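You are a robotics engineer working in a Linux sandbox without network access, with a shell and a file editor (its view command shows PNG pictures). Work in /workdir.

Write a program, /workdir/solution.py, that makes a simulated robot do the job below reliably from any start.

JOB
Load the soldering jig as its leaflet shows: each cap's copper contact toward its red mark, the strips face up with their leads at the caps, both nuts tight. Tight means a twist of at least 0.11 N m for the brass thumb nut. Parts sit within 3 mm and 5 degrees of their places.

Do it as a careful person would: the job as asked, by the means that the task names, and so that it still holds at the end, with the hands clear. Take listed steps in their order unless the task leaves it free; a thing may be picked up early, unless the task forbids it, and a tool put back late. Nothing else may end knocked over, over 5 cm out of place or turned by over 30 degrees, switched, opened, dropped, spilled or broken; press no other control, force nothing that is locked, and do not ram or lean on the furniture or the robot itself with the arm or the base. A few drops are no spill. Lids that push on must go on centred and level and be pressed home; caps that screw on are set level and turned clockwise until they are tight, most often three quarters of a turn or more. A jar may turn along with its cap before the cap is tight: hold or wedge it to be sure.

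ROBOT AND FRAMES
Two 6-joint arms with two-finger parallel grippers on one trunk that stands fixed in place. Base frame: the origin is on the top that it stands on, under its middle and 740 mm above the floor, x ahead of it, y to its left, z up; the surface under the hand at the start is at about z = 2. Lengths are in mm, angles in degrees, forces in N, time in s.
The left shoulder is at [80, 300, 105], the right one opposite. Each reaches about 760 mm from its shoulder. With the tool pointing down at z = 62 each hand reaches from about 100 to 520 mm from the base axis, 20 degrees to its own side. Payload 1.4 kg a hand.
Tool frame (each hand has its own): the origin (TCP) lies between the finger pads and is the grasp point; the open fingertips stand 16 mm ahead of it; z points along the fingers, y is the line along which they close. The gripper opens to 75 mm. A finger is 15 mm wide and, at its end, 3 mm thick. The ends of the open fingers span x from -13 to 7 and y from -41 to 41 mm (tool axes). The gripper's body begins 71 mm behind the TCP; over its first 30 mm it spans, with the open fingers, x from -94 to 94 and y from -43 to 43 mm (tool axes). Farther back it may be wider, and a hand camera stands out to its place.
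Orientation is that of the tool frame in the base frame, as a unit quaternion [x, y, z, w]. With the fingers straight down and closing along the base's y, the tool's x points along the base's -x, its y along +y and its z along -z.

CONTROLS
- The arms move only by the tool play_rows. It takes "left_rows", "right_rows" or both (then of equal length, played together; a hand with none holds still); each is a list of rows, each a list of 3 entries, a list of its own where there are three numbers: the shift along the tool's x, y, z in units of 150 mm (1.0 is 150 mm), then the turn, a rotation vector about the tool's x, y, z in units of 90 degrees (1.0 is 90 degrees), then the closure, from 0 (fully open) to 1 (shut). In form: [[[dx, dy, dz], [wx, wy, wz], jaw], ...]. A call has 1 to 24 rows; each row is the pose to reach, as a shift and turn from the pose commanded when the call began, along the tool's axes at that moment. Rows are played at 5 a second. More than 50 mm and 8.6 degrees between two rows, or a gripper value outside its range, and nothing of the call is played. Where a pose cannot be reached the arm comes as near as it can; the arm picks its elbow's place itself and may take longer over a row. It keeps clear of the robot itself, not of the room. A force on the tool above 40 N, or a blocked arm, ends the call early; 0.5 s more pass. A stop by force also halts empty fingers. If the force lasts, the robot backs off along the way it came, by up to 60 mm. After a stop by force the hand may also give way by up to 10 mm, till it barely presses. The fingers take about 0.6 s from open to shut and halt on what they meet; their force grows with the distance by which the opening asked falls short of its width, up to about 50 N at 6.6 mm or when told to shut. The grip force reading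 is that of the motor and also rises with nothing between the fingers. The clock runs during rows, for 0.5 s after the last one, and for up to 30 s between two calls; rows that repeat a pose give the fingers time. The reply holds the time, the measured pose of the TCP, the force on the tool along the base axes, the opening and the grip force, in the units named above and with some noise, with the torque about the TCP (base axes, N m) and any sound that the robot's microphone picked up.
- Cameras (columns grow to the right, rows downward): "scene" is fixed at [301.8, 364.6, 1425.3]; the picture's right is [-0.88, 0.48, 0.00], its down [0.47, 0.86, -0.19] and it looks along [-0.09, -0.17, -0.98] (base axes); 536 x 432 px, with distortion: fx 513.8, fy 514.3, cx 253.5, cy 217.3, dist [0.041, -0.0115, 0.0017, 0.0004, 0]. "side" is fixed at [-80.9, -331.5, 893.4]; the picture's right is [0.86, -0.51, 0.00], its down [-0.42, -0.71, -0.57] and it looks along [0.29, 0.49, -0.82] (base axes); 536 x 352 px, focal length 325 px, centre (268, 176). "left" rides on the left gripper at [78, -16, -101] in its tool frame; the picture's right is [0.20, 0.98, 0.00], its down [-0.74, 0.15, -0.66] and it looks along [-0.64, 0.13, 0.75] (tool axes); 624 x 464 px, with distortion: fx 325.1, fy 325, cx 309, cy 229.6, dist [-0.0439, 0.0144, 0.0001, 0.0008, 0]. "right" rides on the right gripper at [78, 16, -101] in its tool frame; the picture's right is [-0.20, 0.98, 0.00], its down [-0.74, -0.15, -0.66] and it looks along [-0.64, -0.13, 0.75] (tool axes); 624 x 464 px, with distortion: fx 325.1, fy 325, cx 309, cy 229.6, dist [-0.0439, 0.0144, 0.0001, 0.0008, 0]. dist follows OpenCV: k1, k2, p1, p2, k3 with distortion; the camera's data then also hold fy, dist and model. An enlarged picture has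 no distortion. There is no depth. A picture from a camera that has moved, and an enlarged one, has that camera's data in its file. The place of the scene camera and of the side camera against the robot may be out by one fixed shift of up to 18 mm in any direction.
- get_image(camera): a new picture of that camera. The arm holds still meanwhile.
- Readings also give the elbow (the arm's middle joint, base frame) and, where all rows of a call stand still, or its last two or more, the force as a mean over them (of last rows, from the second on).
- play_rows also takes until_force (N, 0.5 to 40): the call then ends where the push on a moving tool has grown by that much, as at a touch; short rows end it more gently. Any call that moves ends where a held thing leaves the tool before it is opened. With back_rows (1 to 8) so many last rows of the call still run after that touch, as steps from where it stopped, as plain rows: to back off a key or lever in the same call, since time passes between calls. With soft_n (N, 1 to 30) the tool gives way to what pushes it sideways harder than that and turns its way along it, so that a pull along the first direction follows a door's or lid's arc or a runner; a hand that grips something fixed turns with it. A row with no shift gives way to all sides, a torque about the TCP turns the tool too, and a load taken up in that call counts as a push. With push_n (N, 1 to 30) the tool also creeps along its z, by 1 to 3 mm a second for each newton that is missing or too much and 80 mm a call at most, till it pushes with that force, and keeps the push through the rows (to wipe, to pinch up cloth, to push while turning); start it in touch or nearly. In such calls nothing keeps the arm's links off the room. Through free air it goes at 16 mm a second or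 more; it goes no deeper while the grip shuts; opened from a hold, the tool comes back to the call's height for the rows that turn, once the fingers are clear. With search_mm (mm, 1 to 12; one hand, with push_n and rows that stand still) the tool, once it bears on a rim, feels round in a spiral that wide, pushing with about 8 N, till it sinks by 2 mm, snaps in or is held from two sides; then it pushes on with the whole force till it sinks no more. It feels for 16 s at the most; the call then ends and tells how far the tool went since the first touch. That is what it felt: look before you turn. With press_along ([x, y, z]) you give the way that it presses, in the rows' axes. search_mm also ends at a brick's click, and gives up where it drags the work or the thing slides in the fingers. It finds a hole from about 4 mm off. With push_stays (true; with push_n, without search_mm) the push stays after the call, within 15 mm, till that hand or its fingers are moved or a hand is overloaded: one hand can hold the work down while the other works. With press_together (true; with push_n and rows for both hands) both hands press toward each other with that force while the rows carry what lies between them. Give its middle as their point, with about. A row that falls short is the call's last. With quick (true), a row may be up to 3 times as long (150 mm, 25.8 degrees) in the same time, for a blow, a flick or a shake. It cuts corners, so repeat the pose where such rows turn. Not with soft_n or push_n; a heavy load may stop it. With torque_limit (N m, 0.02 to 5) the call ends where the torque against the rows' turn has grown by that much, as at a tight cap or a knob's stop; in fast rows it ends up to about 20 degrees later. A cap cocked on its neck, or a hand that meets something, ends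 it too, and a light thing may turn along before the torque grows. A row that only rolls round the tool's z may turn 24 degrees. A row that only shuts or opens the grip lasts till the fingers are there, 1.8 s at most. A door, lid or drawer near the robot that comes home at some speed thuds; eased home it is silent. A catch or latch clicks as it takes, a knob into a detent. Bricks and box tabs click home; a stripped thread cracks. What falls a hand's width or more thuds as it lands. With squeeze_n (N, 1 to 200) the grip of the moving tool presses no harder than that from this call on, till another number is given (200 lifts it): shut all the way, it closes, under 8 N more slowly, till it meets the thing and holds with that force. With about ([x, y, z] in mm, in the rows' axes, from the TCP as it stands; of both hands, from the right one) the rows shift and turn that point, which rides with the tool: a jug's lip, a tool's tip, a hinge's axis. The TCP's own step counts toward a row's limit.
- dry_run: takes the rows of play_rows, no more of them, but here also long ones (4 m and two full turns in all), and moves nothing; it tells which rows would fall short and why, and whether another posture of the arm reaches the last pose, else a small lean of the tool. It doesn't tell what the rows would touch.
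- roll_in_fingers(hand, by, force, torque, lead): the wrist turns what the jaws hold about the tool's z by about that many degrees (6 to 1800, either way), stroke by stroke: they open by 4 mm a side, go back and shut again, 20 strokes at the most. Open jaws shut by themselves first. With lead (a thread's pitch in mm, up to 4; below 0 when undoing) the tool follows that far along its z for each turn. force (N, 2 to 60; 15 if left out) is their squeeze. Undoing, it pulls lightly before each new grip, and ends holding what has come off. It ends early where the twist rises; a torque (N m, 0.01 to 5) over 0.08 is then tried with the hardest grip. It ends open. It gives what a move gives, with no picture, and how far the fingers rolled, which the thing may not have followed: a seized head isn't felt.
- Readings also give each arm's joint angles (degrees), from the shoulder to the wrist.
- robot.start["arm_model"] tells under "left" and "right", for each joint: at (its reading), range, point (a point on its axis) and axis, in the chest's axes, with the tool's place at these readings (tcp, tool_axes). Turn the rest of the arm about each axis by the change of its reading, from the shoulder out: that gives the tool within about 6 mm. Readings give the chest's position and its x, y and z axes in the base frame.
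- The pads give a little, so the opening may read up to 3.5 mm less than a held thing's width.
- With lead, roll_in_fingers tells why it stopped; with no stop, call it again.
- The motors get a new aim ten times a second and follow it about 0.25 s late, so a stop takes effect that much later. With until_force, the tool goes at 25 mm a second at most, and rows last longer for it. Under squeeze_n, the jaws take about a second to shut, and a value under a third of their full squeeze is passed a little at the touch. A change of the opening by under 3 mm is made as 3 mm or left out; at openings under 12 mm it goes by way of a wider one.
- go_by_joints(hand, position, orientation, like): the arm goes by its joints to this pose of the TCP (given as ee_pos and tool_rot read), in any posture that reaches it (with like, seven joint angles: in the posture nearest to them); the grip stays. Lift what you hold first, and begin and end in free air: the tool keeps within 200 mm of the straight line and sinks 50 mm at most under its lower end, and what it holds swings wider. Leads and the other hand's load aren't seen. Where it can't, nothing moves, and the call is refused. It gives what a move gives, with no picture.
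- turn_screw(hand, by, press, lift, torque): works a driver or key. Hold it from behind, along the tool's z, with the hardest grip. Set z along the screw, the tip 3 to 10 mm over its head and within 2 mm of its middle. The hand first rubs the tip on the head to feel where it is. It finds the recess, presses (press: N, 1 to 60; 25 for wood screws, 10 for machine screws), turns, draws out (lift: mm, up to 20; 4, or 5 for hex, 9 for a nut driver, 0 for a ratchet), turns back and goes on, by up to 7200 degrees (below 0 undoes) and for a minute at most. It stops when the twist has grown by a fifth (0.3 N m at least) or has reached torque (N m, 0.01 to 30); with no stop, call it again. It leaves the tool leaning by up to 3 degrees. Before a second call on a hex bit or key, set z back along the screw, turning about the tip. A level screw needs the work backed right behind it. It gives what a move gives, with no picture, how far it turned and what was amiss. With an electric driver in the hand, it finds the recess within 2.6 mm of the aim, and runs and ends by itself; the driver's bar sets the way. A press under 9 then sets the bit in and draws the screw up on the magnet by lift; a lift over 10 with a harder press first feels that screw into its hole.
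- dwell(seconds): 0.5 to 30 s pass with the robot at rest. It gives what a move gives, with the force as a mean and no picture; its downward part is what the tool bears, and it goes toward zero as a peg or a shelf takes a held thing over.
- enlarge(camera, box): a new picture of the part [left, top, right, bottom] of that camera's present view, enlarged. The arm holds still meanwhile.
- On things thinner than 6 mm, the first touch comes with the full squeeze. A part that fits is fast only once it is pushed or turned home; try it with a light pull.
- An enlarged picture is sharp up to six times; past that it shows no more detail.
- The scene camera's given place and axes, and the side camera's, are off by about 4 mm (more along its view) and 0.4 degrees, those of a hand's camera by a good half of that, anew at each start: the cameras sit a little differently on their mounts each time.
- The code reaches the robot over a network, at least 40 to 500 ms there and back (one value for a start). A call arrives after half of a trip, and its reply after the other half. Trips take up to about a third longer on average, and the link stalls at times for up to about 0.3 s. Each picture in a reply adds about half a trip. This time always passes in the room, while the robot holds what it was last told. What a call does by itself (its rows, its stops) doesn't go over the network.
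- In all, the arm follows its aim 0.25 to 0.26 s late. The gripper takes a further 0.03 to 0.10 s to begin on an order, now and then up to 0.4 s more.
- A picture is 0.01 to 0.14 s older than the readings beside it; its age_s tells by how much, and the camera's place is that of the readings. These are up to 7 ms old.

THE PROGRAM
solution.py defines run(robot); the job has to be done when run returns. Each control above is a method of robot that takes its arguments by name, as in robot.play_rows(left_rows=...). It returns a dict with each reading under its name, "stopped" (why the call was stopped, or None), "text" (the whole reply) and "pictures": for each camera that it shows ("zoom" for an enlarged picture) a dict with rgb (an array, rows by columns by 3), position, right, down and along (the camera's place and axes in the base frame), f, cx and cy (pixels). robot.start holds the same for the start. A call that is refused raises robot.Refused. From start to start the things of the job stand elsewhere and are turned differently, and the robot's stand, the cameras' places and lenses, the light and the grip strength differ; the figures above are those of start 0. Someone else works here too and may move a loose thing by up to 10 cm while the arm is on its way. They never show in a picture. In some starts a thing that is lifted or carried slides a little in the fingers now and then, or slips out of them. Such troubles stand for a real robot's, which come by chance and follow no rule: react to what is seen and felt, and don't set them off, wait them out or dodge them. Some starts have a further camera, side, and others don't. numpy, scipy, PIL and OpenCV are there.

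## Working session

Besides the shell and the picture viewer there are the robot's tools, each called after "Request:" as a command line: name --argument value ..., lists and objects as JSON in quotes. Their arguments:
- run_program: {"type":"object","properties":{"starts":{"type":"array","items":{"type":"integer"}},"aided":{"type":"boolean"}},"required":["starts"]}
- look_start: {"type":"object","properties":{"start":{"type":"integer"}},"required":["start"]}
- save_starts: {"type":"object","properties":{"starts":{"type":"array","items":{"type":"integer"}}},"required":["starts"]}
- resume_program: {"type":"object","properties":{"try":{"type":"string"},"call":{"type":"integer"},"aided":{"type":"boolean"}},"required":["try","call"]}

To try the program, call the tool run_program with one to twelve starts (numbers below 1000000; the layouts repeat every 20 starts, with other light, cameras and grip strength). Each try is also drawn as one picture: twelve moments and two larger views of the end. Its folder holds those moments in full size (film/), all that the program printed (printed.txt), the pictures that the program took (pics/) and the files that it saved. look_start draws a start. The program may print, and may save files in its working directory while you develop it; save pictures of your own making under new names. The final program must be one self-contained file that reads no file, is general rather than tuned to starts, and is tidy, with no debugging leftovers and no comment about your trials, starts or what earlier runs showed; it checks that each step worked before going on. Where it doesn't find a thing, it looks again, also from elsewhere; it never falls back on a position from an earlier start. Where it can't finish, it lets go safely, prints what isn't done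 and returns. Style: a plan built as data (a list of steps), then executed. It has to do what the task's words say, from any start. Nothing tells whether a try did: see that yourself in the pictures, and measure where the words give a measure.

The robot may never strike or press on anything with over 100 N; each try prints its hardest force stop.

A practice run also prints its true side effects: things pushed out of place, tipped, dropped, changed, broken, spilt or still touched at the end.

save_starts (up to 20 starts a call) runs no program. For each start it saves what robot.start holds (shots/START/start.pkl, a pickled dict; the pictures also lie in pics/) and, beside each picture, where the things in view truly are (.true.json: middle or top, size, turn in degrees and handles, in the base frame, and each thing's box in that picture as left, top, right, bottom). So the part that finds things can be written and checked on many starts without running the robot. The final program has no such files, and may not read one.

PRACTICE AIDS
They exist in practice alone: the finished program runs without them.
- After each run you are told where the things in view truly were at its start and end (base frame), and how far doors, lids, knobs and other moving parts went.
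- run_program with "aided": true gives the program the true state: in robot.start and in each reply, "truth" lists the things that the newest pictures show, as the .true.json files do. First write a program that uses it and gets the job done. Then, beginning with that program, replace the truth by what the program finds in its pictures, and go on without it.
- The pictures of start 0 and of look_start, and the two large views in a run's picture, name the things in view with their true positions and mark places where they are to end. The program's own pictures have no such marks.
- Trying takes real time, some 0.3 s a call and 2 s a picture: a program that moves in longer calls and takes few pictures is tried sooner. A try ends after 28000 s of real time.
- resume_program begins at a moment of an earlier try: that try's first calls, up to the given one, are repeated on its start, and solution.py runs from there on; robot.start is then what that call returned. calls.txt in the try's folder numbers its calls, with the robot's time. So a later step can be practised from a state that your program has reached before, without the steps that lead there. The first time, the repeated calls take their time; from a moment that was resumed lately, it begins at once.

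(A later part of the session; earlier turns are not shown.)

Request:
run_program --starts '[0,1,3,4]' --aided true

```text
start 0: the program ran to its end; ended at 862 s after 487 calls; force stops 2, the hardest at 56 N; side effects: none; picture: runs/026_start0/film.png
truly, at the start (base frame, mm): blue switch cap middle [200.0, 445.0, 8.0], turned -156.0 degrees; short led strip middle [259.0, -114.0, 27.0], turned 180.0 degrees; blue switch cap middle [201.0, 519.0, 8.0], turned 29.0 degrees; short led strip middle [259.0, -145.0, 27.0], turned 180.0 degrees; blue switch cap middle [279.0, 451.0, 8.0], turned 150.0 degrees; short led strip middle [259.0, -176.0, 27.0], turned 180.0 degrees; blue switch cap middle [296.0, 547.0, 8.0], turned 127.0 degrees; short led strip middle [259.0, -207.0, 27.0], turned 180.0 degrees; blue switch cap middle [503.0, 451.0, 8.0], turned 47.0 degrees; short led strip middle [259.0, -238.0, 27.0], turned 180.0 degrees; keeper plate middle [350.0, 346.0, 13.0], turned -3.0 degrees; pressure bar middle [158.0, -35.0, 9.0], turned -88.0 degrees; brass thumb nut middle [367.0, -42.0, 9.0], turned -167.0 degrees; brass thumb nut middle [430.0, -183.0, 9.0], turned 161.0 degrees; scrap tray middle [265.0, -420.0, 16.0], turned -87.0 degrees; jig leaflet middle [546.0, 74.0, 135.0], turned -86.0 degrees
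truly, at the end (base frame, mm): blue switch cap middle [205.0, 88.0, 20.0], turned -179.0 degrees; short led strip middle [296.0, 244.0, 28.0], turned 180.0 degrees; blue switch cap middle [205.0, 36.0, 20.0], turned 180.0 degrees; short led strip middle [294.0, 191.0, 30.0], turned -180.0 degrees; blue switch cap middle [205.0, 140.0, 20.0], turned -180.0 degrees; short led strip middle [297.0, 140.0, 28.0], turned 180.0 degrees; blue switch cap middle [205.0, 192.0, 20.0], turned -180.0 degrees; short led strip middle [288.0, 88.0, 32.0], turned 180.0 degrees; blue switch cap middle [205.0, 244.0, 20.0], turned 180.0 degrees; short led strip middle [284.0, 88.0, 27.0], turned 180.0 degrees; keeper plate middle [198.0, 140.0, 28.0], turned -90.0 degrees; pressure bar middle [158.0, -35.0, 9.0], turned -88.0 degrees; brass thumb nut middle [367.0, -42.0, 9.0], turned -167.0 degrees; brass thumb nut middle [430.0, -183.0, 9.0], turned 161.0 degrees; reflector middle [275.0, -580.0, 144.0], turned -90.0 degrees; lens bezel middle [275.0, -580.0, 142.0], turned -90.0 degrees
cap: the left arm stopped: stopped in row 5 (left hand): the held thing left the tool; the commanded pose is now the measured one; trying again
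[179  242] TROUBLE cap the left arm stopped: stopped in row 5 (left hand): the held thing left the tool; the commanded pose is now the measured one
keeper plate: the fingers met something beside the keeper plate; trying again
[233  306] TROUBLE keeper plate the fingers met something beside the keeper plate
strip: the right arm stopped: stopped in row 5 (right hand): the force on the tool passed its limit at 56 N (the readings are from after the stop); the commanded pose is now the measured one; trying again
[388  544] TROUBLE strip the right arm stopped: stopped in row 5 (right hand): the force on the tool passed its limit at 56 N (the readings are from after the stop); the commanded pose is now the measured one
strip: the strip is not where it was; trying again
[468  668] TROUBLE strip the strip is not where it was
[487  681] Traceback (most recent call last):
  File "solution.py", line 1699, in run
    step(w, *arguments)
    ~~~~^^^^^^^^^^^^^^^
  File "solution.py", line 1530, in load
    raise Trouble(f"a {kind.name} was not found")
<run_path>.Trouble: a strip was not found

start 1: the program ran to its end; ended at 1703 s after 692 calls; force stops 0; side effects: none; picture: runs/026_start1/film.png
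truly, at the start (base frame, mm): blue switch cap middle [248.0, 337.0, 8.0], turned -152.0 degrees; short led strip middle [309.0, -264.0, 27.0], turned 180.0 degrees; blue switch cap middle [262.0, 408.0, 8.0], turned 165.0 degrees; short led strip middle [309.0, -295.0, 27.0], turned 180.0 degrees; blue switch cap middle [325.0, 324.0, 8.0], turned 164.0 degrees; short led strip middle [309.0, -326.0, 27.0], turned 180.0 degrees; blue switch cap middle [394.0, 413.0, 8.0], turned 33.0 degrees; short led strip middle [309.0, -357.0, 27.0], turned 180.0 degrees; blue switch cap middle [429.0, 287.0, 8.0], turned -92.0 degrees; short led strip middle [309.0, -388.0, 27.0], turned 180.0 degrees; keeper plate middle [365.0, 205.0, 13.0], turned 0.0 degrees; pressure bar middle [374.0, -186.0, 9.0], turned 0.0 degrees; brass thumb nut middle [451.0, -259.0, 9.0], turned -111.0 degrees; brass thumb nut middle [535.0, -280.0, 9.0], turned -147.0 degrees; scrap tray middle [315.0, -570.0, 16.0], turned -87.0 degrees; carton of jig spares middle [580.0, 580.0, 50.0], turned -87.0 degrees
truly, at the end (base frame, mm): blue switch cap middle [255.0, -10.0, 20.0], turned 180.0 degrees; short led strip middle [347.0, 42.0, 28.0], turned -180.0 degrees; blue switch cap middle [255.0, 94.0, 20.0], turned 177.0 degrees; short led strip middle [347.0, -114.0, 28.0], turned 180.0 degrees; blue switch cap middle [255.0, -62.0, 20.0], turned -180.0 degrees; short led strip middle [346.0, 94.0, 28.0], turned 180.0 degrees; blue switch cap middle [255.0, -114.0, 20.0], turned -179.0 degrees; short led strip middle [346.0, -62.0, 28.0], turned -180.0 degrees; blue switch cap middle [255.0, 42.0, 20.0], turned 180.0 degrees; short led strip middle [347.0, -10.0, 28.0], turned -180.0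 degrees; keeper plate middle [248.0, -11.0, 28.0], turned -90.0 degrees; pressure bar middle [310.0, -10.0, 34.0], turned 90.0 degrees; brass thumb nut middle [309.0, -145.0, 47.0], turned -152.0 degrees; brass thumb nut middle [309.0, 125.0, 48.0], turned -152.0 degrees; scrap tray middle [315.0, -570.0, 16.0], turned -87.0 degrees; reflector middle [325.0, -730.0, 144.0], turned -90.0 degrees
cap: the fingers met something beside the cap; trying again
[70   80] TROUBLE cap the fingers met something beside the cap
keeper plate: the fingers met something beside the keeper plate; trying again
[263  351] TROUBLE keeper plate the fingers met something beside the keeper plate
[692 1340] ALL DONE

start 3: the program ran to its end; ended at 1970 s after 699 calls; force stops 0; side effects: none; picture: runs/026_start3/film.png
truly, at the start (base frame, mm): blue switch cap middle [240.0, 440.0, 8.0], turned -150.0 degrees; short led strip middle [309.0, -114.0, 27.0], turned 180.0 degrees; blue switch cap middle [278.0, 514.0, 8.0], turned 16.0 degrees; short led strip middle [309.0, -145.0, 27.0], turned 180.0 degrees; blue switch cap middle [322.0, 444.0, 8.0], turned 162.0 degrees; short led strip middle [309.0, -176.0, 27.0], turned 180.0 degrees; blue switch cap middle [503.0, 479.0, 8.0], turned -12.0 degrees; short led strip middle [309.0, -207.0, 27.0], turned 180.0 degrees; blue switch cap middle [422.0, 484.0, 8.0], turned 124.0 degrees; short led strip middle [309.0, -238.0, 27.0], turned 180.0 degrees; keeper plate middle [367.0, 345.0, 13.0], turned -7.0 degrees; pressure bar middle [363.0, -52.0, 9.0], turned 0.0 degrees; brass thumb nut middle [434.0, -156.0, 9.0], turned 177.0 degrees; brass thumb nut middle [545.0, -273.0, 9.0], turned -76.0 degrees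; scrap tray middle [315.0, -420.0, 16.0], turned -87.0 degrees; reflector middle [325.0, -580.0, 144.0], turned -90.0 degrees
truly, at the end (base frame, mm): blue switch cap middle [255.0, 88.0, 20.0], turned -179.0 degrees; short led strip middle [346.0, 244.0, 28.0], turned 180.0 degrees; blue switch cap middle [255.0, 36.0, 20.0], turned 180.0 degrees; short led strip middle [346.0, 192.0, 28.0], turned 180.0 degrees; blue switch cap middle [255.0, 140.0, 20.0], turned -179.0 degrees; short led strip middle [347.0, 36.0, 28.0], turned 180.0 degrees; blue switch cap middle [255.0, 244.0, 20.0], turned 180.0 degrees; short led strip middle [346.0, 140.0, 28.0], turned 180.0 degrees; blue switch cap middle [255.0, 192.0, 20.0], turned -180.0 degrees; short led strip middle [347.0, 88.0, 28.0], turned -180.0 degrees; keeper plate middle [248.0, 140.0, 28.0], turned -90.0 degrees; pressure bar middle [309.0, 139.0, 34.0], turned -90.0 degrees; brass thumb nut middle [309.0, 275.0, 47.0], turned -136.0 degrees; brass thumb nut middle [309.0, 5.0, 47.0], turned 88.0 degrees; reflector middle [325.0, -580.0, 144.0], turned -90.0 degrees; lens bezel middle [325.0, -580.0, 142.0], turned -90.0 degrees
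[699 1495] ALL DONE

start 4: the program ran to its end; ended at 1020 s after 617 calls; force stops 0; side effects: none; picture: runs/026_start4/film.png
truly, at the start (base frame, mm): blue switch cap middle [198.0, 437.0, 8.0], turned -154.0 degrees; short led strip middle [259.0, -114.0, 27.0], turned 180.0 degrees; blue switch cap middle [145.0, 517.0, 8.0], turned 65.0 degrees; short led strip middle [259.0, -145.0, 27.0], turned 180.0 degrees; blue switch cap middle [274.0, 424.0, 8.0], turned 169.0 degrees; short led strip middle [259.0, -176.0, 27.0], turned 180.0 degrees; blue switch cap middle [247.0, 519.0, 8.0], turned -129.0 degrees; short led strip middle [259.0, -207.0, 27.0], turned 180.0 degrees; blue switch cap middle [369.0, 440.0, 8.0], turned 121.0 degrees; short led strip middle [259.0, -238.0, 27.0], turned 180.0 degrees; keeper plate middle [315.0, 355.0, 13.0], turned 0.0 degrees; pressure bar middle [311.0, -39.0, 9.0], turned -1.0 degrees; brass thumb nut middle [382.0, -164.0, 9.0], turned 109.0 degrees; brass thumb nut middle [446.0, -117.0, 9.0], turned -19.0 degrees; scrap tray middle [265.0, -420.0, 16.0], turned -87.0 degrees; jig leaflet middle [584.0, 140.0, 135.0], turned -90.0 degrees
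truly, at the end (base frame, mm): blue switch cap middle [205.0, 36.0, 20.0], turned 180.0 degrees; short led strip middle [297.0, 244.0, 28.0], turned 180.0 degrees; blue switch cap middle [205.0, 140.0, 20.0], turned 179.0 degrees; short led strip middle [296.0, 192.0, 28.0], turned 180.0 degrees; blue switch cap middle [205.0, 192.0, 20.0], turned 180.0 degrees; short led strip middle [259.0, -176.0, 27.0], turned 180.0 degrees; blue switch cap middle [205.0, 88.0, 20.0], turned 180.0 degrees; short led strip middle [296.0, 88.0, 28.0], turned -180.0 degrees; blue switch cap middle [205.0, 244.0, 20.0], turned -180.0 degrees; short led strip middle [293.0, 36.0, 30.0], turned -180.0 degrees; keeper plate middle [198.0, 139.0, 28.0], turned -90.0 degrees; pressure bar middle [311.0, -39.0, 9.0], turned -1.0 degrees; brass thumb nut middle [382.0, -164.0, 9.0], turned 109.0 degrees; brass thumb nut middle [446.0, -117.0, 9.0], turned -19.0 degrees; reflector middle [275.0, -580.0, 144.0], turned -90.0 degrees; lens bezel middle [275.0, -580.0, 142.0], turned -90.0 degrees
strip: the strip is not where it was; trying again
[335  490] TROUBLE strip the strip is not where it was
strip: the strip is not where it was; trying again
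[350  505] TROUBLE strip the strip is not where it was
strip: the strip is not where it was; trying again
[365  519] TROUBLE strip the strip is not where it was
strip: the strip is not where it was; trying again
[380  532] TROUBLE strip the strip is not where it was
strip: the strip is not where it was; trying again
[395  545] TROUBLE strip the strip is not where it was
strip: the strip is not where it was; trying again
[410  560] TROUBLE strip the strip is not where it was
strip: the strip is not where it was; trying again
[425  574] TROUBLE strip the strip is not where it was
strip: the strip is not where it was; trying again
[440  587] TROUBLE strip the strip is not where it was
strip: the strip is not where it was; trying again
[455  599] TROUBLE strip the strip is not where it was
strip: the strip is not where it was; trying again
[470  612] TROUBLE strip the strip is not where it was
strip: the strip is not where it was; trying again
[485  625] TROUBLE strip the strip is not where it was
strip: the strip is not where it was; trying again
[500  637] TROUBLE strip the strip is not where it was
strip: the strip is not where it was; trying again
[515  650] TROUBLE strip the strip is not where it was
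strip: the strip is not where it was; trying again
[530  662] TROUBLE strip the strip is not where it was
strip: the strip is not where it was; trying again
[545  674] TROUBLE strip the strip is not where it was
strip: the strip is not where it was; trying again
[560  687] TROUBLE strip the strip is not where it was
strip: the strip is not where it was; trying again
[575  700] TROUBLE strip the strip is not where it was
strip: the strip is not where it was; trying again
[590  712] TROUBLE strip the strip is not where it was
strip: the strip is not where it was; trying again
[605  725] TROUBLE strip the strip is not where it was
[617  734] Traceback (most recent call last):
  File "solution.py", line 1699, in run
    step(w, *arguments)
    ~~~~^^^^^^^^^^^^^^^
  File "solution.py", line 1548, in load
    raise Trouble("too many tries failed")
<run_path>.Trouble: too many tries failed
```

```bash
cd /workdir; grep -v "settle\|  down\|route\|checkpoint\|jig seen\|spotted" runs/026_start0/notes.txt | sed -n '/keeper plate on/,$p' | cut -c1-210 | head -110
```

```text
[225  298] # lay the keeper plate on its pins
[225  298] move keeper plate 0 left 0.0 [363.21 359.59   1.78] 59.2 0.0 True
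[228  301]     looked keeper plate [-6.8  15.13  1.32] [ 0.34  0.06 -0.2 ] 0.58 259
[230  303]     looked keeper plate [-0.27  1.11  0.15] [ 0.02  0.2  -0.19] 0.57 296
[233  306]     at grasp [ 1.68  3.92 -9.03] [-0.57  0.52  0.19] [ 2.62  5.8  32.03]
[233  306] TROUBLE keeper plate the fingers met something beside the keeper plate
[245  315] move keeper plate 0 left 0.0 [304.26 378.44   1.69] 59.2 0.0 True
[248  318]     looked keeper plate [ 0.31 -0.3   1.57] [-0.05  0.01  0.01] 0.95 492
[250  319]     looked keeper plate [-0.25  0.36 -0.18] [0.01 0.04 0.07] 0.89 456
[253  322]     at grasp [-0.26  0.96  1.71] [0.03 0.02 0.01] [-0.06 -0.64  0.84]
[254  324]     gripped 59.4 50.0 [-0.53  0.73  1.41] [ 0.11  0.1  -0.16]
[258  331]     held [-0.32 -0.35 -0.51] [ 0.27 -0.76 -0.13] 0.96 473
[262  337]     blocked [ 0.58 -0.35 15.21] [ 1.   -1.67  5.05] [([199.0, 141.0, 41.0], -90.0, 1, [30.0, 53.0])]
[267  346]     held [-0.11  0.06 -0.04] [-0.21 -0.41  0.01] 0.96 472
[278  364]     held [-0.1  -0.06 -0.04] [-0.04  0.03 -0.08] 0.95 442
[278  364]     engaged [ 0.1  -0.23  5.67] [0.06 0.13 0.12] [ 0.64 -0.91  0.01] [([199.0, 140.0, 33.0], -90.0, 1, [22.0, 44.0])]
[282  374]     landed [-0.35 -0.76  1.4 ] [-0.19 -0.38  7.3 ] [([199.0, 140.0, 28.0], -90.0, 1, [17.0, 39.0])]
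[287  384]   inspected keeper plate 0 [-0.07 -0.12] [ 0.29 -0.39 -0.01] 0.02 1.0
[287  384] # lay the strips in their slots
[287  385] move strip 0 left 1.18 [ 286.59 -107.78   24.02] 10.4 0.0 True
[291  391]     looked strip [-1.41 -1.53  2.06] [ 0.08 -0.13 -0.05] 0.99 196
[294  393]     looked strip [0.43 0.13 0.05] [-0.01 -0.24  0.02] 1.0 440
[299  400]     at grasp [ 0.19 -1.29 -1.87] [ 0.27 -0.04  0.21] [ 1.71 -2.94  0.76]
[300  401]     gripped 9.7 26.3 [ 0.06 -0.94 -0.05] [ 0.27 -0.16  0.1 ]
[305  409]     held [-0.14 -0.02 -0.2 ] [-0.03  0.46 -0.4 ] 0.97 195
[309  416]     rim [-0.04 -0.23  2.36] [-0.14 -0.1   0.11] [ 2.92 -0.86  7.28]
[313  431]     entered [ 0.  1. -0.] 14 [ 1.21  0.85 -0.49] [ 0.3  -0.35  0.22] [1.5  0.15 5.32] [([296.0, 243.0, 29.0], -180.0, 1, [25.0, 34.0])]
[315  433] move strip 1 left 2.29 [ 286.63 -138.87   23.98] 10.4 -0.26 True
[318  437]     looked strip [0.15 0.2  1.08] [0.06 0.   0.25] 0.97 188
[321  439]     looked strip [1.27 0.16 0.28] [ 0.02 -0.19  0.11] 0.98 452
[326  444]     at grasp [ 0.74 -0.36  1.56] [ 0.02  0.11 -0.01] [ 2.3  -6.29  0.53]
[327  445]     gripped 9.7 28.4 [-0.19 -2.68 -0.89] [ 0.71 -0.23 -0.09]
[332  452]     held [ 1.01  0.05 -1.9 ] [ 0.14  2.07 -0.31] 0.99 210
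[338  461]     rim [-0.52  0.52  2.28] [-0.07  0.26  0.18] [-2.17  0.64 12.88]
[342  472]     entered [ 0.  1. -0.] 14 [-0.24  0.01  0.3 ] [-0.04 -0.23  0.4 ] [ 2.22 -1.41  8.76] [([294.0, 191.0, 30.0], -180.0, 1, [25.0, 35.0])]
[344  473] move strip 2 right 5.34 [ 286.51 -169.86   24.1 ] 10.4 -0.26 True
[349  479]     looked strip [ 0.96 -0.62 -0.45] [-0.01 -0.05 -0.15] 0.96 183
[352  481]     looked strip [ 0.4   0.1  -0.49] [-0.02 -0.15  0.05] 0.99 413
[357  487]     at grasp [-0.    0.13 -0.17] [ 0.01  0.12 -0.03] [-0.35 -0.61  1.55]
[358  489]     gripped 9.5 26.5 [1.01 0.03 0.59] [-0.02  0.01 -0.25]
[363  496]     held [ 0.45 -0.26 -0.33] [-0.1  -0.11 -0.19] 0.98 136
[369  507]     rim [0.71 0.52 2.52] [ 0.07  0.02 -0.08] [2.39 5.12 4.38]
[373  522]     entered [ 0.01 -1.    0.  ] 14 [-1.47  0.07  2.71] [0.07 0.23 0.28] [-2.35 -4.74  6.54] [([291.0, 141.0, 34.0], -180.0, 1, [29.0, 38.0])]
[377  526]     held [ 3.06  0.35 -3.24] [ 0.41  0.89 -0.04] 0.95 133
[387  542]     rim [0.32 0.35 1.11] [ 0.14 -0.13  0.05] [1.31 3.83 8.6 ]
[388  544]    STOPPED right stopped in row 5 (right hand): the force on the tool passed its limit at 56 N (the readings are from after the stop); the commanded pose is now the measured one ['right hand out of r
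[388  544] TROUBLE strip the right arm stopped: stopped in row 5 (right hand): the force on the tool passed its limit at 56 N (the readings are from after the stop); the commanded pose is now the measured one
[389  545]    STOPPED right stopped in row 4 (right hand): the force on the tool passed its limit at 48 N (the readings are from after the stop); the commanded pose is now the measured one []
[407  562] move strip 2 left 0.0 [326.61 149.79  27.68] 10.4 0.0 True
[411  567]     looked strip [-0.36 -0.66  0.32] [ 0.03 -0.16  0.56] 0.97 190
[414  569]     looked strip [-0.33 -0.23 -0.85] [-0.18 -0.83 -0.3 ] 0.99 452
[419  576]     at grasp [-1.91  1.41  0.38] [ 0.09 -0.3  -0.27] [0.38 0.3  1.03]
[420  577]     gripped 9.8 25.5 [-1.94  1.09  0.43] [ 0.08 -0.07 -0.39]
[425  583]     held [-0.11 -0.19  0.58] [-0.12 -0.77 -1.06] 0.99 211
[430  592]     rim [0.29 0.09 1.84] [-0.    0.1   0.06] [-1.04  1.33  4.28]
[433  602]     entered [-0.01  1.   -0.  ] 14 [ 2.11  1.44 -0.89] [ 0.31 -0.11  0.16] [ 1.96 -1.9   4.4 ] [([297.0, 140.0, 28.0], 180.0, 0, [25.0, 31.0])]
[435  604] move strip 3 right 2.12 [ 286.53 -232.03   24.08] 10.4 -0.26 True
[440  610]     looked strip [ 1.96 -1.36 -0.18] [-0.01 -0.04 -0.17] 0.99 196
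[443  613]     looked strip [ 0.51  0.89 -0.07] [-0.01 -0.2   0.18] 0.98 429
[448  619]     at grasp [ 1.87 -0.58  0.55] [ 0.03  0.13 -0.35] [ 0.14 -0.21  1.17]
[449  621]     gripped 10.1 21.2 [ 1.69 -1.11  0.7 ] [ 0.07  0.13 -0.01]
[454  629]     held [-2.72 -0.14 -1.29] [ 0.03 -0.11 -0.07] 0.97 189
[458  639]     rim [0.87 0.2  5.2 ] [ 0.04 -0.65  0.17] [-1.13 -3.32  9.91]
[463  662]     entered [ 0. -1.  0.] 14 [ 0.14 -1.34 -0.44] [-0.06 -0.09 -0.19] [1.99 3.11 9.2 ] [([288.0, 89.0, 32.0], 180.0, 3, [26.0, 38.0])]
[465  665] move strip 4 right 0.18 [ 286.66 -200.76   24.12] 10.4 0.0 True
[468  668]     looked strip [-23.   -11.44  -0.27] [0.   0.   3.62] 0.03 5
[468  668] TROUBLE strip the strip is not where it was
[487  681] Traceback (most recent call last):
  File "solution.py", line 1699, in run
    step(w, *arguments)
    ~~~~^^^^^^^^^^^^^^^
  File "solution.py", line 1530, in load
    raise Trouble(f"a {kind.name} was not found")
<run_path>.Trouble: a strip was not found
```

```bash
cd /workdir; grep -v "settle\|  down\|route\|checkpoint\|jig seen" runs/026_start4/notes.txt | sed -n '/strips in their/,$p' | cut -c1-210 | head -40; grep "spotted strip" runs/026_start4/notes.txt | head -6
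```

```text
[227  320] # lay the strips in their slots
[227  321] move strip 0 left 1.08 [ 266.41 -121.11   24.16] 10.4 0.0 True
[231  327]     looked strip [-0.12 -1.69  1.83] [ 0.07 -0.02 -0.  ] 1.0 202
[234  329]     looked strip [-0.18  0.47 -0.4 ] [ 0.01  0.04 -0.04] 0.99 443
[238  334]     at grasp [-0.07  0.09  0.76] [-0.08 -0.04  0.09] [ 2.32 -3.29  0.61]
[239  336]     gripped 9.8 25.6 [-0.48 -0.56  0.83] [ 0.16 -0.15  0.09]
[244  344]     held [-0.71  0.07 -0.7 ] [ 0.    0.93 -0.09] 0.96 198
[247  349]     rim [-0.67 -0.05  1.63] [ 0.03  0.32 -0.21] [-0.68  0.67  5.45]
[250  361]     entered [ 0.  1. -0.] 14 [ 1.13  1.17 -1.09] [ 0.41 -0.22  0.12] [ 0.65 -0.28  1.69] [([297.0, 244.0, 28.0], 180.0, 0, [25.0, 32.0])]
[252  363] move strip 1 left 2.3 [ 266.41 -152.14   24.16] 10.4 -0.26 True
[255  367]     looked strip [1.29 0.22 0.33] [0.06 0.17 0.27] 0.95 189
[258  370]     looked strip [ 0.67  0.42 -0.32] [ 0.01 -0.07  0.03] 0.98 456
[263  376]     at grasp [ 0.29 -0.21 -0.74] [0.1  0.01 0.09] [ 0.36 -1.98 -0.43]
[264  377]     gripped 9.5 29.0 [-0.33 -1.3  -0.99] [ 0.44 -0.21  0.05]
[269  385]     held [ 1.37  0.12 -0.78] [0.19 0.5  0.13] 0.99 224
[272  390]     rim [-0.68  0.38  1.95] [-0.01  0.17 -0.03] [ 1.17 -0.66  8.74]
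[275  401]     entered [ 0.  1. -0.] 14 [ 0.63  0.53 -0.35] [ 0.3  -0.12  0.23] [-1.27  0.69  2.16] [([296.0, 191.0, 30.0], -180.0, 1, [25.0, 34.0])]
[277  403] move strip 2 right 2.12 [ 266.31 -183.42   24.  ] 10.4 -0.26 True
[282  411]     looked strip [-1.68 19.57  0.66] [ 0.    0.03 -0.17] 0.91 179
[285  413]     looked strip [ 0.89  0.84 -1.41] [-0.11  0.1   0.11] 0.98 464
[288  416]     at grasp [ 0.12 -1.28  0.74] [0.16 0.09 0.28] [0.22 0.34 1.08]
[289  418]     gripped 9.5 29.7 [ 0.18 -0.48  0.53] [0.13 0.09 0.06]
[294  425]     held [-0.04 -0.12 -0.1 ] [0.03 0.47 0.18] 0.97 202
[300  435]     rim [-0.24  0.32  1.87] [ 0.13 -0.04  0.06] [1.73 2.85 8.64]
[304  446]     entered [-0. -1.  0.] 14 [ 1.39 -0.58 -1.97] [-0.11 -0.11  0.04] [-1.52 -3.24  0.71] [([296.0, 88.0, 28.0], -180.0, 0, [25.0, 31.0])]
[306  448] move strip 3 right 0.0 [ 266.43 -214.55   23.97] 10.4 0.0 True
[309  451]     looked strip [-2.38 19.55  0.85] [ 0.    0.12 -0.07] 0.95 188
[312  453]     looked strip [ 0.33  1.51 -1.06] [-0.   -0.01  0.24] 0.93 419
[315  456]     at grasp [-1.45  0.41  0.22] [-0.05 -0.28 -0.06] [-0.15 -0.17  1.37]
[316  457]     gripped 9.7 26.7 [-1.72  0.57  0.73] [ 0.07 -0.16 -0.17]
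[321  464]     held [-0.8  -0.17  0.34] [-0.05  0.63  0.14] 0.97 201
[326  473]     rim [-0.29  0.65  2.71] [ 0.21 -0.07  0.09] [-0.54 -1.13  6.06]
[330  485]     entered [ 0. -1.  0.] 14 [-1.19 -2.67  0.25] [-0.55  0.35 -0.05] [0.88 1.14 7.89] [([296.0, 88.0, 28.0], -180.0, 0, [25.0, 31.0])]
[332  487] move strip 4 right 0.0 [ 266.37 -245.5    24.08] 10.4 0.0 True
[335  490]     looked strip [ 0.48 -9.45  0.06] [ 0.   -0.   -0.12] 0.36 69
[335  490] TROUBLE strip the strip is not where it was
[347  501]   spotted strip 0.79 0.93 [  67.89 -316.09   23.93] -0.14
[347  501] move strip 4 right 0.0 [ 266.31 -183.45   23.93] 10.4 0.0 True
[350  505]     looked strip [ -0.48 -18.33   0.13] [-0.   -0.    0.07] 0.22 42
[350  505] TROUBLE strip the strip is not where it was
[25   21]   spotted strip 0.85 0.93 [  67.92 -253.75   24.16] -0.1
[26   22]   spotted strip 0.84 0.94 [  67.89 -316.06   24.  ] -0.14
[27   22]   spotted strip 0.8 0.93 [  68.05 -347.19   23.97] -0.11
[28   23]   spotted strip 0.79 0.93 [  67.95 -284.78   24.16] -0.11
[29   23]   spotted strip 0.78 0.93 [  68.02 -378.14   24.08] -0.14
[347  501]   spotted strip 0.79 0.93 [  67.89 -316.09   23.93] -0.14
```

```bash
cd /workdir; for s in 1 3; do grep "inspected\|entered\|blocked\|engaged\|landed\|rolled\|tried\|TROUBLE\|not seen" runs/026_start$s/notes.txt | cut -c1-200; done; grep -h "inspected" runs/026_start[04]/notes.txt;  sed -n '1,/# set the caps/p' runs/026_start4/notes.txt | grep "jig\|finger"
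```

```text
[70   80] TROUBLE cap the fingers met something beside the cap
[114  149]     entered [-0.01  1.   -0.  ] 8 [-0.61  0.29  1.05] [-0.18  0.16 -0.01] [-0.95 -4.12  8.4 ] [([258.0, -114.0, 23.0], -180.0, 2, [15.0, 30.0])]
[138  181]     entered [-1.   -0.02  0.  ] 8 [-1.51 -2.21 -1.14] [-0.34  0.46  0.13] [-1.52  2.74  3.39] [([255.0, -62.0, 20.0], -180.0, 0, [14.0, 27.0])]
[165  220]     entered [ 1.    0.02 -0.  ] 8 [-0.26 -1.17 -1.06] [-0.51  0.34  0.14] [ 1.12 -3.1   8.27] [([255.0, -10.0, 20.0], -180.0, 0, [14.0, 27.0])]
[189  253]     entered [ 1.    0.01 -0.  ] 8 [-0.46 -0.82 -0.69] [-0.34  0.4  -0.17] [ 0.79 -2.82  6.79] [([255.0, 42.0, 21.0], 180.0, 0, [14.0, 27.0])]
[212  290]     entered [-0.02  1.    0.  ] 8 [ 0.35  0.34 -0.86] [-0.05  0.   -0.05] [-1.42  1.54  5.88] [([255.0, 94.0, 21.0], 180.0, 0, [14.0, 27.0])]
[217  296]   inspected cap 1 [-0.06  0.41] [ 0.25 -0.2  -0.  ] -0.2 0.61
[218  296]   inspected cap 4 [-0.03  0.47] [-0.01 -0.72 -0.  ] -1.85 0.84
[219  297]   inspected cap 2 [-0.04  0.38] [ 0.23  0.22 -0.  ] -0.32 0.64
[220  298]   inspected cap 0 [-0.03  0.41] [ 0.84 -1.05 -0.01] 0.27 0.64
[221  298]   inspected cap 3 [-0.08  0.46] [-0.55 -0.14  0.  ] -0.18 0.78
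[246  333]     entered [-1.   -0.01  0.  ] 8 [-0.6  -0.4  -0.49] [-0.19  0.27 -0.01] [0.98 1.8  7.98] [([255.0, -114.0, 21.0], -180.0, 1, [14.0, 28.0])]
[251  339]   inspected cap 1 [-0.06  0.41] [ 0.25 -0.2  -0.  ] -0.3 0.63
[252  340]   inspected cap 4 [-0.03  0.48] [-0.02 -0.74 -0.  ] -1.75 0.85
[253  341]   inspected cap 2 [-0.04  0.38] [ 0.21  0.12 -0.  ] -0.19 0.68
[254  341]   inspected cap 0 [-0.03  0.41] [-0.46 -0.61 -0.  ] 0.7 0.71
[255  342]   inspected cap 3 [-0.08  0.46] [-0.55 -0.15 -0.  ] -0.19 0.79
[263  351] TROUBLE keeper plate the fingers met something beside the keeper plate
[299  391]     engaged [ 0.1  -0.12  7.98] [0.19 0.03 0.05] [-0.05  0.51  0.69] [([249.0, -10.0, 35.0], -90.0, 1, [24.0, 46.0])]
[303  403]     landed [ 0.01 -0.16  1.09] [ 2.43 -4.47  9.42] [([248.0, -11.0, 28.0], -90.0, 0, [17.0, 38.0])]
[308  411]   inspected keeper plate 0 [-0.06 -0.03] [ 0.25 -0.68  0.  ] -0.03 1.0
[331  452]     entered [ 0.01 -1.    0.  ] 14 [ 1.37 -0.86 -2.12] [-0.57 -0.14  0.1 ] [-2.14 -4.15 -0.54] [([346.0, 94.0, 28.0], 180.0, 0, [25.0, 31.0])]
[356  488]     entered [ 0.02 -1.   -0.  ] 14 [ 1.97 -1.04 -1.2 ] [-0.44 -0.33  0.07] [-2.63 -2.94 -0.16] [([347.0, 42.0, 29.0], -180.0, 0, [26.0, 32.0])]
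[382  532]     entered [ 0.01 -1.    0.  ] 14 [ 1.77 -1.47 -2.01] [-0.19 -0.21  0.29] [-2.79 -2.55 -0.07] [([346.0, -10.0, 28.0], -180.0, 0, [25.0, 31.0])]
[407  573]     entered [ 0.02 -1.   -0.  ] 14 [ 1.13 -1.42 -1.2 ] [-0.31 -0.1   0.09] [-0.79 -0.83  0.63] [([346.0, -62.0, 29.0], -180.0, 0, [26.0, 32.0])]
[433  611]     entered [-0.01  1.    0.  ] 14 [ 0.39  0.42 -1.16] [-0.16 -0.35 -0.13] [2.69 1.54 6.01] [([347.0, -114.0, 28.0], -180.0, 0, [25.0, 31.0])]
[438  616]   inspected strip 0 [-0.01  0.42] [-0.38 -0.3   0.01] -0.06 0.99
[439  616]   inspected strip 1 [-0.05  0.45] [0.   0.25 0.01] 0.08 0.98
[440  617]   inspected strip 2 [-0.01  0.31] [-0.38 -0.01  0.01] 0.12 0.98
[441  617]   inspected strip 3 [-0.03  0.28] [-0.38  0.07  0.01] 0.08 0.97
[442  618]   inspected strip 4 [0.01 0.33] [ 0.25 -0.21  0.02] 0.08 0.96
[465  646]     blocked [ 0.27  1.8  29.63] [1.19 1.76 5.89] [([309.0, -18.0, 65.0], 90.0, 1, [58.0, 72.0])]
[476  662]     blocked [ 0.24 -0.13 31.19] [2.65 4.65 2.89] [([309.0, -18.0, 65.0], 90.0, 1, [58.0, 72.0])]
[488  679]     blocked [ 0.29  0.59 30.89] [2.24 2.64 5.14] [([310.0, -15.0, 65.0], 90.0, 0, [58.0, 72.0])]
[509  705]     engaged [ 0.61 -0.13 24.38] [-0.17 -0.35  0.08] [ 0.43  0.55 -0.06] [([309.0, -11.0, 57.0], 90.0, 0, [50.0, 64.0])]
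[514  712]     landed [0.92 0.39 1.13] [1.52 2.82 6.49] [([309.0, -10.0, 34.0], 90.0, 1, [27.0, 41.0])]
[519  720]   inspected pressure bar 0 [-0.07  0.13] [ 0.04 -0.4  -0.01] 0.05 0.88
[548  761]     engaged [0.55 0.1  3.47] [ 0.05  0.97 -0.07] [3.32 4.88 0.7 ] [([308.0, 125.0, 56.0], -132.0, 1, [49.0, 63.0])]
[555  773]     landed None [2.59 3.46 5.47] [([309.0, 125.0, 53.0], -132.0, 0, [46.0, 59.0])]
[582  808]     engaged [0.65 0.35 4.1 ] [0.01 1.27 0.2 ] [-0.33 -0.12  0.99] [([309.0, -144.0, 58.0], -78.0, 0, [51.0, 65.0])]
[586  813]     landed [-0.06  0.29 -0.38] [2.83 1.08 6.35] [([309.0, -145.0, 53.0], -77.0, 0, [46.0, 59.0])]
[590  819]   inspected nut 0 [-0.08  0.5 ] [ 0.24  0.1  -0.  ] 0.0 0.71
[591  819]   inspected nut 1 [-0.03  0.62] [ 0.1  0.1 -0. ] 0.0 0.56
[598  859]     rolled {'stopped': 'the grip shut on nothing', 'fingers rolled': 500.0, 'strokes': 4} [ 2.18  0.04 11.04] 44.81 [([309.0, 125.0, 51.0], 90.0, 0, [45.0, 58.0])]
[601  884]     rolled {'stopped': 'the grip shut on nothing', 'fingers rolled': 320.0, 'strokes': 3} [-0.42 -2.94 11.05] 43.92 [([309.0, 125.0, 51.0], 135.0, 0, [44.0, 57.0])]
[604  911]     rolled {'stopped': 'the grip shut on nothing', 'fingers rolled': 320.0, 'strokes': 3} [ 0.82 -1.06 11.26] 43.03 [([309.0, 125.0, 50.0], 179.0, 0, [43.0, 56.0])]
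[618  961]     rolled {'fingers rolled': 540.0, 'strokes': 4} [0.49 2.62 0.89] 44.7 [([309.0, -145.0, 51.0], 114.0, 0, [45.0, 58.0])]
[623  995]     rolled {'fingers rolled': 540.0, 'strokes': 4} [1.67 2.89 0.65] 43.2 [([309.0, -145.0, 50.0], -64.0, 0, [43.0, 56.0])]
[626 1026]     rolled {'fingers rolled': 540.0, 'strokes': 4} [-0.05  2.51  2.06] 41.7 [([309.0, -145.0, 48.0], 117.0, 0, [42.0, 55.0])]
[629 1056]     rolled {'fingers rolled': 540.0, 'strokes': 4} [-0.07  2.23  0.41] 40.6 [([309.0, -145.0, 47.0], -57.0, 0, [40.0, 53.0])]
[632 1086]     rolled {'stopped': 'the twist at the wrist rose to the torque asked for', 'fingers rolled': 75.0, 'strokes': 3} [-0.37  0.78 -2.75] 40.6 [([309.0, -145.0, 47.0], -130.0, 0, [40.0, 53.0]
[636 1105]     tried False None 24.4 0.16 -16.27 [([309.0, -145.0, 47.0], -147.0, 0, [40.0, 53.0])]
[638 1121]     rolled {'stopped': 'the twist at the wrist rose to the torque asked for', 'fingers rolled': 27.0, 'strokes': 2} [-1.21 -0.77 -0.06] 40.6 [([309.0, -145.0, 47.0], -149.0, 0, [40.0, 53.0]
[642 1128]     tried True stopped in row 7 (right hand): the torque grew by the amount asked; the commanded pose is now the measured one 24.9 0.02 -3.38 [([309.0, -145.0, 47.0], -152.0, 0, [40.0, 53.0
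[656 1188]     rolled {'stopped': 'the grip shut on nothing', 'fingers rolled': 500.0, 'strokes': 4} [ 0.37  1.71 11.59] 41.64 [([309.0, 125.0, 48.0], 65.0, 0, [42.0, 55.0])]
[661 1217]     rolled {'stopped': 'the grip shut on nothing', 'fingers rolled': 140.0, 'strokes': 2} [ 1.08 -0.48 14.9 ] 41.26 [([309.0, 125.0, 48.0], 20.0, 0, [42.0, 55.0])]
[666 1285]     rolled {'stopped': 'the twist at the wrist rose to the torque asked for', 'fingers rolled': 167.0, 'strokes': 4} [-2.08 -0.69  1.03] 40.79 [([309.0, 125.0, 48.0], -144.0, 0, [41.0, 54.0
[672 1315]     tried True stopped in row 17 (left hand): the torque grew by the amount asked; the commanded pose is now the measured one 24.6 0.1 -10.67 [([309.0, 125.0, 48.0], -153.0, 0, [41.0, 54.0]
[687 1334]     tried True stopped in row 4 (right hand): the torque grew by the amount asked; the commanded pose is now the measured one 24.9 0.06 -0.66 [([309.0, -145.0, 47.0], -152.0, 0, [40.0, 53.0
[86  106]     entered [1. 0. 0.] 8 [ 1.3  -0.76 -0.92] [-0.24  0.12 -0.1 ] [-1.52  2.56  3.2 ] [([255.0, 36.0, 21.0], 180.0, 1, [14.0, 28.0])]
[112  145]     entered [ 1.  0. -0.] 8 [ 0.7  -1.4  -0.65] [-0.35 -0.13 -0.1 ] [ 0.37 -0.27  4.9 ] [([255.0, 88.0, 20.0], 180.0, 0, [14.0, 27.0])]
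[136  180]     entered [0. 1. 0.] 8 [ 1.78  1.2  -0.68] [ 0.03 -0.27  0.12] [-1.49  0.13  1.23] [([255.0, 140.0, 21.0], -178.0, 0, [14.0, 27.0])]
[162  219]     entered [-0.  1.  0.] 8 [ 1.18  1.23 -0.68] [-0.   -0.29 -0.11] [-2.21 -0.27  4.34] [([255.0, 192.0, 21.0], 180.0, 0, [14.0, 27.0])]
[190  259]     entered [ 1. -0. -0.] 8 [ 1.02 -0.97 -0.82] [ 0.16 -0.31 -0.4 ] [1.37 0.09 4.3 ] [([255.0, 244.0, 21.0], 180.0, 1, [14.0, 28.0])]
[195  264]   inspected cap 0 [-0.33 -0.27] [-0.46 -0.2  -0.01] -0.35 0.74
[196  265]   inspected cap 1 [-0.31 -0.47] [-0.43 -0.24  0.  ] 1.09 0.74
[197  265]   inspected cap 2 [-0.22 -0.36] [-0.32  0.25 -0.01] 1.02 0.91
[198  266]   inspected cap 4 [-0.22 -0.27] [-0.1   0.7  -0.01] -0.08 0.89
[199  267]   inspected cap 3 [-0.14 -0.27] [-0.48  0.05 -0.  ] -0.52 0.88
[224  301]     engaged [-0.09 -0.05  7.62] [ 0.16 -0.07  0.13] [-0.13  0.12  0.38] [([249.0, 140.0, 34.0], -90.0, 1, [23.0, 45.0])]
[228  314]     landed [-0.29 -0.05  1.42] [-0.42 -0.47  7.74] [([248.0, 140.0, 28.0], -90.0, 0, [17.0, 39.0])]
[233  324]   inspected keeper plate 0 [-0.03 -0.02] [ 0.07 -0.29  0.1 ] 0.12 1.0
[256  363]     entered [-0.  1.  0.] 14 [ 1.98  0.34 -1.08] [-0.18 -0.59  0.32] [-0.71  0.52  0.68] [([346.0, 244.0, 29.0], 180.0, 1, [25.0, 32.0])]
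[282  403]     entered [-0.  1. -0.] 14 [1.74 1.32 0.42] [-0.11 -0.14  0.7 ] [-2.56  0.54  6.96] [([344.0, 191.0, 30.0], -180.0, 1, [25.0, 35.0])]
[311  448]     entered [-0. -1. -0.] 14 [-0.12 -0.55 -0.04] [-0.15 -0.04 -0.31] [1.64 4.08 8.58] [([343.0, 141.0, 30.0], 180.0, 1, [25.0, 35.0])]
[340  489]     entered [-0.01 -1.   -0.  ] 14 [ 0.88 -1.44 -2.17] [-0.59 -0.1   0.09] [-2.87 -3.37  1.04] [([347.0, 88.0, 28.0], 180.0, 0, [25.0, 31.0])]
[367  536]     entered [-0. -1. -0.] 14 [ 0.19 -1.33 -2.1 ] [-0.35 -0.1   0.19] [4.32 3.66 5.59] [([346.0, 36.0, 28.0], 180.0, 0, [25.0, 31.0])]
[372  542]   inspected strip 1 [ 0.06 -0.18] [-2.06 -0.07 -0.  ] -0.11 0.99
[373  543]   inspected strip 2 [ 0.03 -0.21] [-3.13  1.15 -0.  ] -0.68 1.0
[374  543]   inspected strip 3 [ 0.05 -0.18] [ 0.12 -0.23  0.01] -0.04 1.0
[375  544]   inspected strip 4 [ 0.08 -0.11] [-0.38 -0.86  0.02] -0.0 1.0
[376  545]   inspected strip 0 [-0.01 -0.22] [-0.43 -0.11  0.01] -0.03 0.99
[401  589]     entered [-0.  1. -0.] 14 [ 1.3   1.32 -1.13] [ 0.23 -0.45  0.  ] [ 2.98 -1.36  5.71] [([346.0, 192.0, 28.0], 180.0, 0, [25.0, 31.0])]
[430  631]     entered [-0.  1. -0.] 14 [ 1.71  0.83 -1.54] [ 0.11 -0.46  0.18] [ 0.73 -0.3   5.67] [([346.0, 140.0, 28.0], 180.0, 0, [25.0, 31.0])]
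[435  637]   inspected strip 1 [ 0.05 -0.19] [-0.43 -0.27  0.01] -0.01 0.99
[436  638]   inspected strip 2 [ 0.04 -0.22] [-0.3  -0.23  0.02] -0.06 0.99
[437  638]   inspected strip 3 [ 0.05 -0.22] [ 0.09 -0.18  0.01] -0.04 1.0
[438  639]   inspected strip 4 [ 0.07 -0.22] [-0.41 -0.76  0.02] -0.01 1.0
[439  639]   inspected strip 0 [-0.01 -0.23] [-0.4  -0.1   0.01] -0.03 0.99
[469  677]     engaged [ 0.46  0.08 22.46] [ 0.25  0.2  -0.06] [ 1.09 -0.24  0.09] [([308.0, 141.0, 57.0], -90.0, 0, [49.0, 65.0])]
[474  686]     landed [ 0.21  1.28 -0.87] [ 1.73 -0.18  6.84] [([308.0, 140.0, 33.0], -90.0, 0, [26.0, 40.0])]
[479  694]   inspected pressure bar 0 [-0.02 -0.16] [ 0.98 -0.2   0.01] -0.04 0.97
[531  776]     engaged [-0.05 -0.19  3.66] [ 0.06 -0.03 -0.18] [0.14 0.36 0.77] [([309.0, 274.0, 58.0], 135.0, 1, [51.0, 65.0])]
[537  784]     landed [ 0.17  0.85 -0.43] [ 3.15  0.13 10.07] [([309.0, 275.0, 53.0], 134.0, 0, [46.0, 59.0])]
[593  870]     engaged [-0.47 -0.47  3.57] [ 0.11  0.42 -0.07] [-1.07 -1.09  0.66] [([310.0, 5.0, 58.0], 125.0, 3, [51.0, 65.0])]
[599  878]     landed [-0.13 -0.4  -0.91] [1.34 3.24 8.28] [([309.0, 5.0, 53.0], 126.0, 0, [46.0, 59.0])]
[604  885]   inspected nut 1 [ 0.08 -0.74] [0.08 0.37 0.  ] -0.0 0.82
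[605  885]   inspected nut 0 [ 0.01 -0.22] [-0.57 -0.02  0.  ] -0.0 0.9
[611  927]     rolled {'fingers rolled': 576.0, 'strokes': 5} [2.19 1.67 0.26] 44.6 [([309.0, 275.0, 51.0], -73.0, 0, [45.0, 58.0])]
[614  962]     rolled {'fingers rolled': 576.0, 'strokes': 5} [0.9  1.3  0.95] 43.0 [([309.0, 275.0, 50.0], 80.0, 0, [43.0, 56.0])]
[617  996]     rolled {'fingers rolled': 576.0, 'strokes': 5} [1.09 2.7  0.76] 41.4 [([309.0, 275.0, 48.0], -130.0, 0, [42.0, 55.0])]
[628 1049]     rolled {'fingers rolled': 342.0, 'strokes': 8} [-0.23 -2.1  -2.1 ] 45.25 [([309.0, 5.0, 52.0], 156.0, 0, [46.0, 59.0])]
[634 1088]     rolled {'stopped': 'the arm has no room for the strokes', 'fingers rolled': 289.0, 'strokes': 6} [ 0.19 -1.41 -1.49] 44.45 [([309.0, 5.0, 52.0], -10.0, 0, [45.0, 58.0])]
[638 1138]     rolled {'fingers rolled': 399.0, 'strokes': 7} [-3.92  1.27 -0.94] 43.34 [([309.0, 5.0, 51.0], -40.0, 0, [44.0, 57.0])]
[642 1189]     rolled {'fingers rolled': 430.0, 'strokes': 7} [-10.66   2.32   2.03] 42.14 [([309.0, 5.0, 49.0], -99.0, 0, [43.0, 56.0])]
[646 1236]     rolled {'stopped': 'the arm has no room for the strokes', 'fingers rolled': 343.0, 'strokes': 7} [-1.64  1.99 -1.37] 41.19 [([309.0, 5.0, 48.0], -63.0, 0, [42.0, 55.0])]
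[652 1292]     rolled {'fingers rolled': 415.0, 'strokes': 7} [-4.28  1.65 -0.25] 40.6 [([309.0, 5.0, 48.0], 7.0, 0, [41.0, 54.0])]
[656 1355]     rolled {'stopped': 'the arm has no room for the strokes', 'fingers rolled': 286.0, 'strokes': 7} [-5.96  0.79 -2.19] 40.6 [([309.0, 5.0, 47.0], 107.0, 0, [40.0, 53.0])]
[660 1381]     rolled {'stopped': 'the twist at the wrist rose to the torque asked for', 'fingers rolled': 36.0, 'strokes': 2} [-1.28 -1.09 -2.11] 40.6 [([309.0, 5.0, 47.0], 73.0, 0, [40.0, 53.0])]
[664 1391]     tried True stopped in row 6 (right hand): the torque grew by the amount asked; the commanded pose is now the measured one 24.2 0.0 -2.23 [([309.0, 5.0, 47.0], 70.0, 0, [40.0, 53.0])]
[677 1450]     rolled {'stopped': 'the twist at the wrist rose to the torque asked for', 'fingers rolled': 304.0, 'strokes': 5} [-1.39 -1.55 -0.8 ] 40.6 [([309.0, 275.0, 47.0], -126.0, 0, [41.0, 54.0]
[682 1475]     tried True stopped in row 16 (left hand): the torque grew by the amount asked; the commanded pose is now the measured one 24.7 -0.01 -10.27 [([309.0, 275.0, 47.0], -136.0, 0, [41.0, 54.
[694 1489]     tried True stopped in row 4 (left hand): the torque grew by the amount asked; the commanded pose is now the measured one 24.7 0.1 -0.6 [([309.0, 5.0, 47.0], 88.0, 0, [40.0, 53.0])]
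[221  295]   inspected cap 0 [-0.08  0.34] [ 0.26 -0.54 -0.  ] -0.69 0.83
[222  296]   inspected cap 2 [-0.12  0.44] [ 0.14  0.06 -0.01] -0.28 0.74
[223  296]   inspected cap 1 [-0.16  0.37] [ 0.19  0.15 -0.  ] -0.12 0.7
[224  297]   inspected cap 3 [-0.18  0.44] [ 0.27  0.16 -0.01] 0.34 0.79
[225  298]   inspected cap 4 [-0.18  0.3 ] [-0.38  0.28 -0.  ] -0.1 0.92
[287  384]   inspected keeper plate 0 [-0.07 -0.12] [ 0.29 -0.39 -0.01] 0.02 1.0
[191  271]   inspected cap 3 [-0.09  0.3 ] [ 0.18  0.1  -0.  ] 0.29 0.73
[192  272]   inspected cap 0 [-0.06  0.35] [-0.31 -0.91  0.  ] -0.41 0.87
[193  272]   inspected cap 4 [-0.11  0.26] [-0.48  0.17 -0.  ] 0.52 0.81
[194  273]   inspected cap 1 [-0.06  0.29] [-0.3 -0.7 -0. ] -0.39 0.89
[195  274]   inspected cap 2 [-0.04  0.28] [-0.44 -0.5  -0.  ] -0.58 0.94
[227  320]   inspected keeper plate 0 [-0.07  0.02] [ 0.12 -0.62 -0.  ] 0.06 1.0
[4    4] fingertips left [ 3.33 -0.73  0.43] 1.0
[8    8] fingertips right [-0.74 -1.95  2.12] 1.0
[10    9] jig [198.77 132.71  12.43] [ 0.09  0.5  -0.06] 0.76
[36   31]     jig seen [-9.08 42.59 -1.88] [0.03 0.49 1.11] 0.78 754
[38   34]     jig seen [10.25  7.85  9.36] [-0.05 -0.32 -0.93] 0.68 538
[41   39]     jig seen [-2.61 11.32 -3.1 ] [ 1.14 -0.13 -0.12] 0.61 282
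[43   42]     jig seen [0.45 2.76 0.56] [0.15 0.55 0.02] 0.66 316
[46   46]     jig seen [ 0.59 -2.23 -2.22] [-0.53 -0.07 -0.02] 0.58 464
[52   57]     jig not seen 0.54 457
[54   60]     jig seen [ -8.63 -14.7   -6.31] [-1.6   2.78  1.33] 0.73 335
[57   65]     jig seen [3.05 3.39 2.77] [1.48 1.09 0.72] 0.82 405
[59   69]     jig seen [-3.15  8.59  1.6 ] [ 1.14 -1.24  0.21] 0.9 491
[62   74]     jig seen [2.01 0.15 3.69] [ 1.3  -1.05  0.36] 0.84 685
[65   79]     jig seen [-0.86  1.37  0.78] [-0.16 -0.13 -0.21] 0.98 656
```

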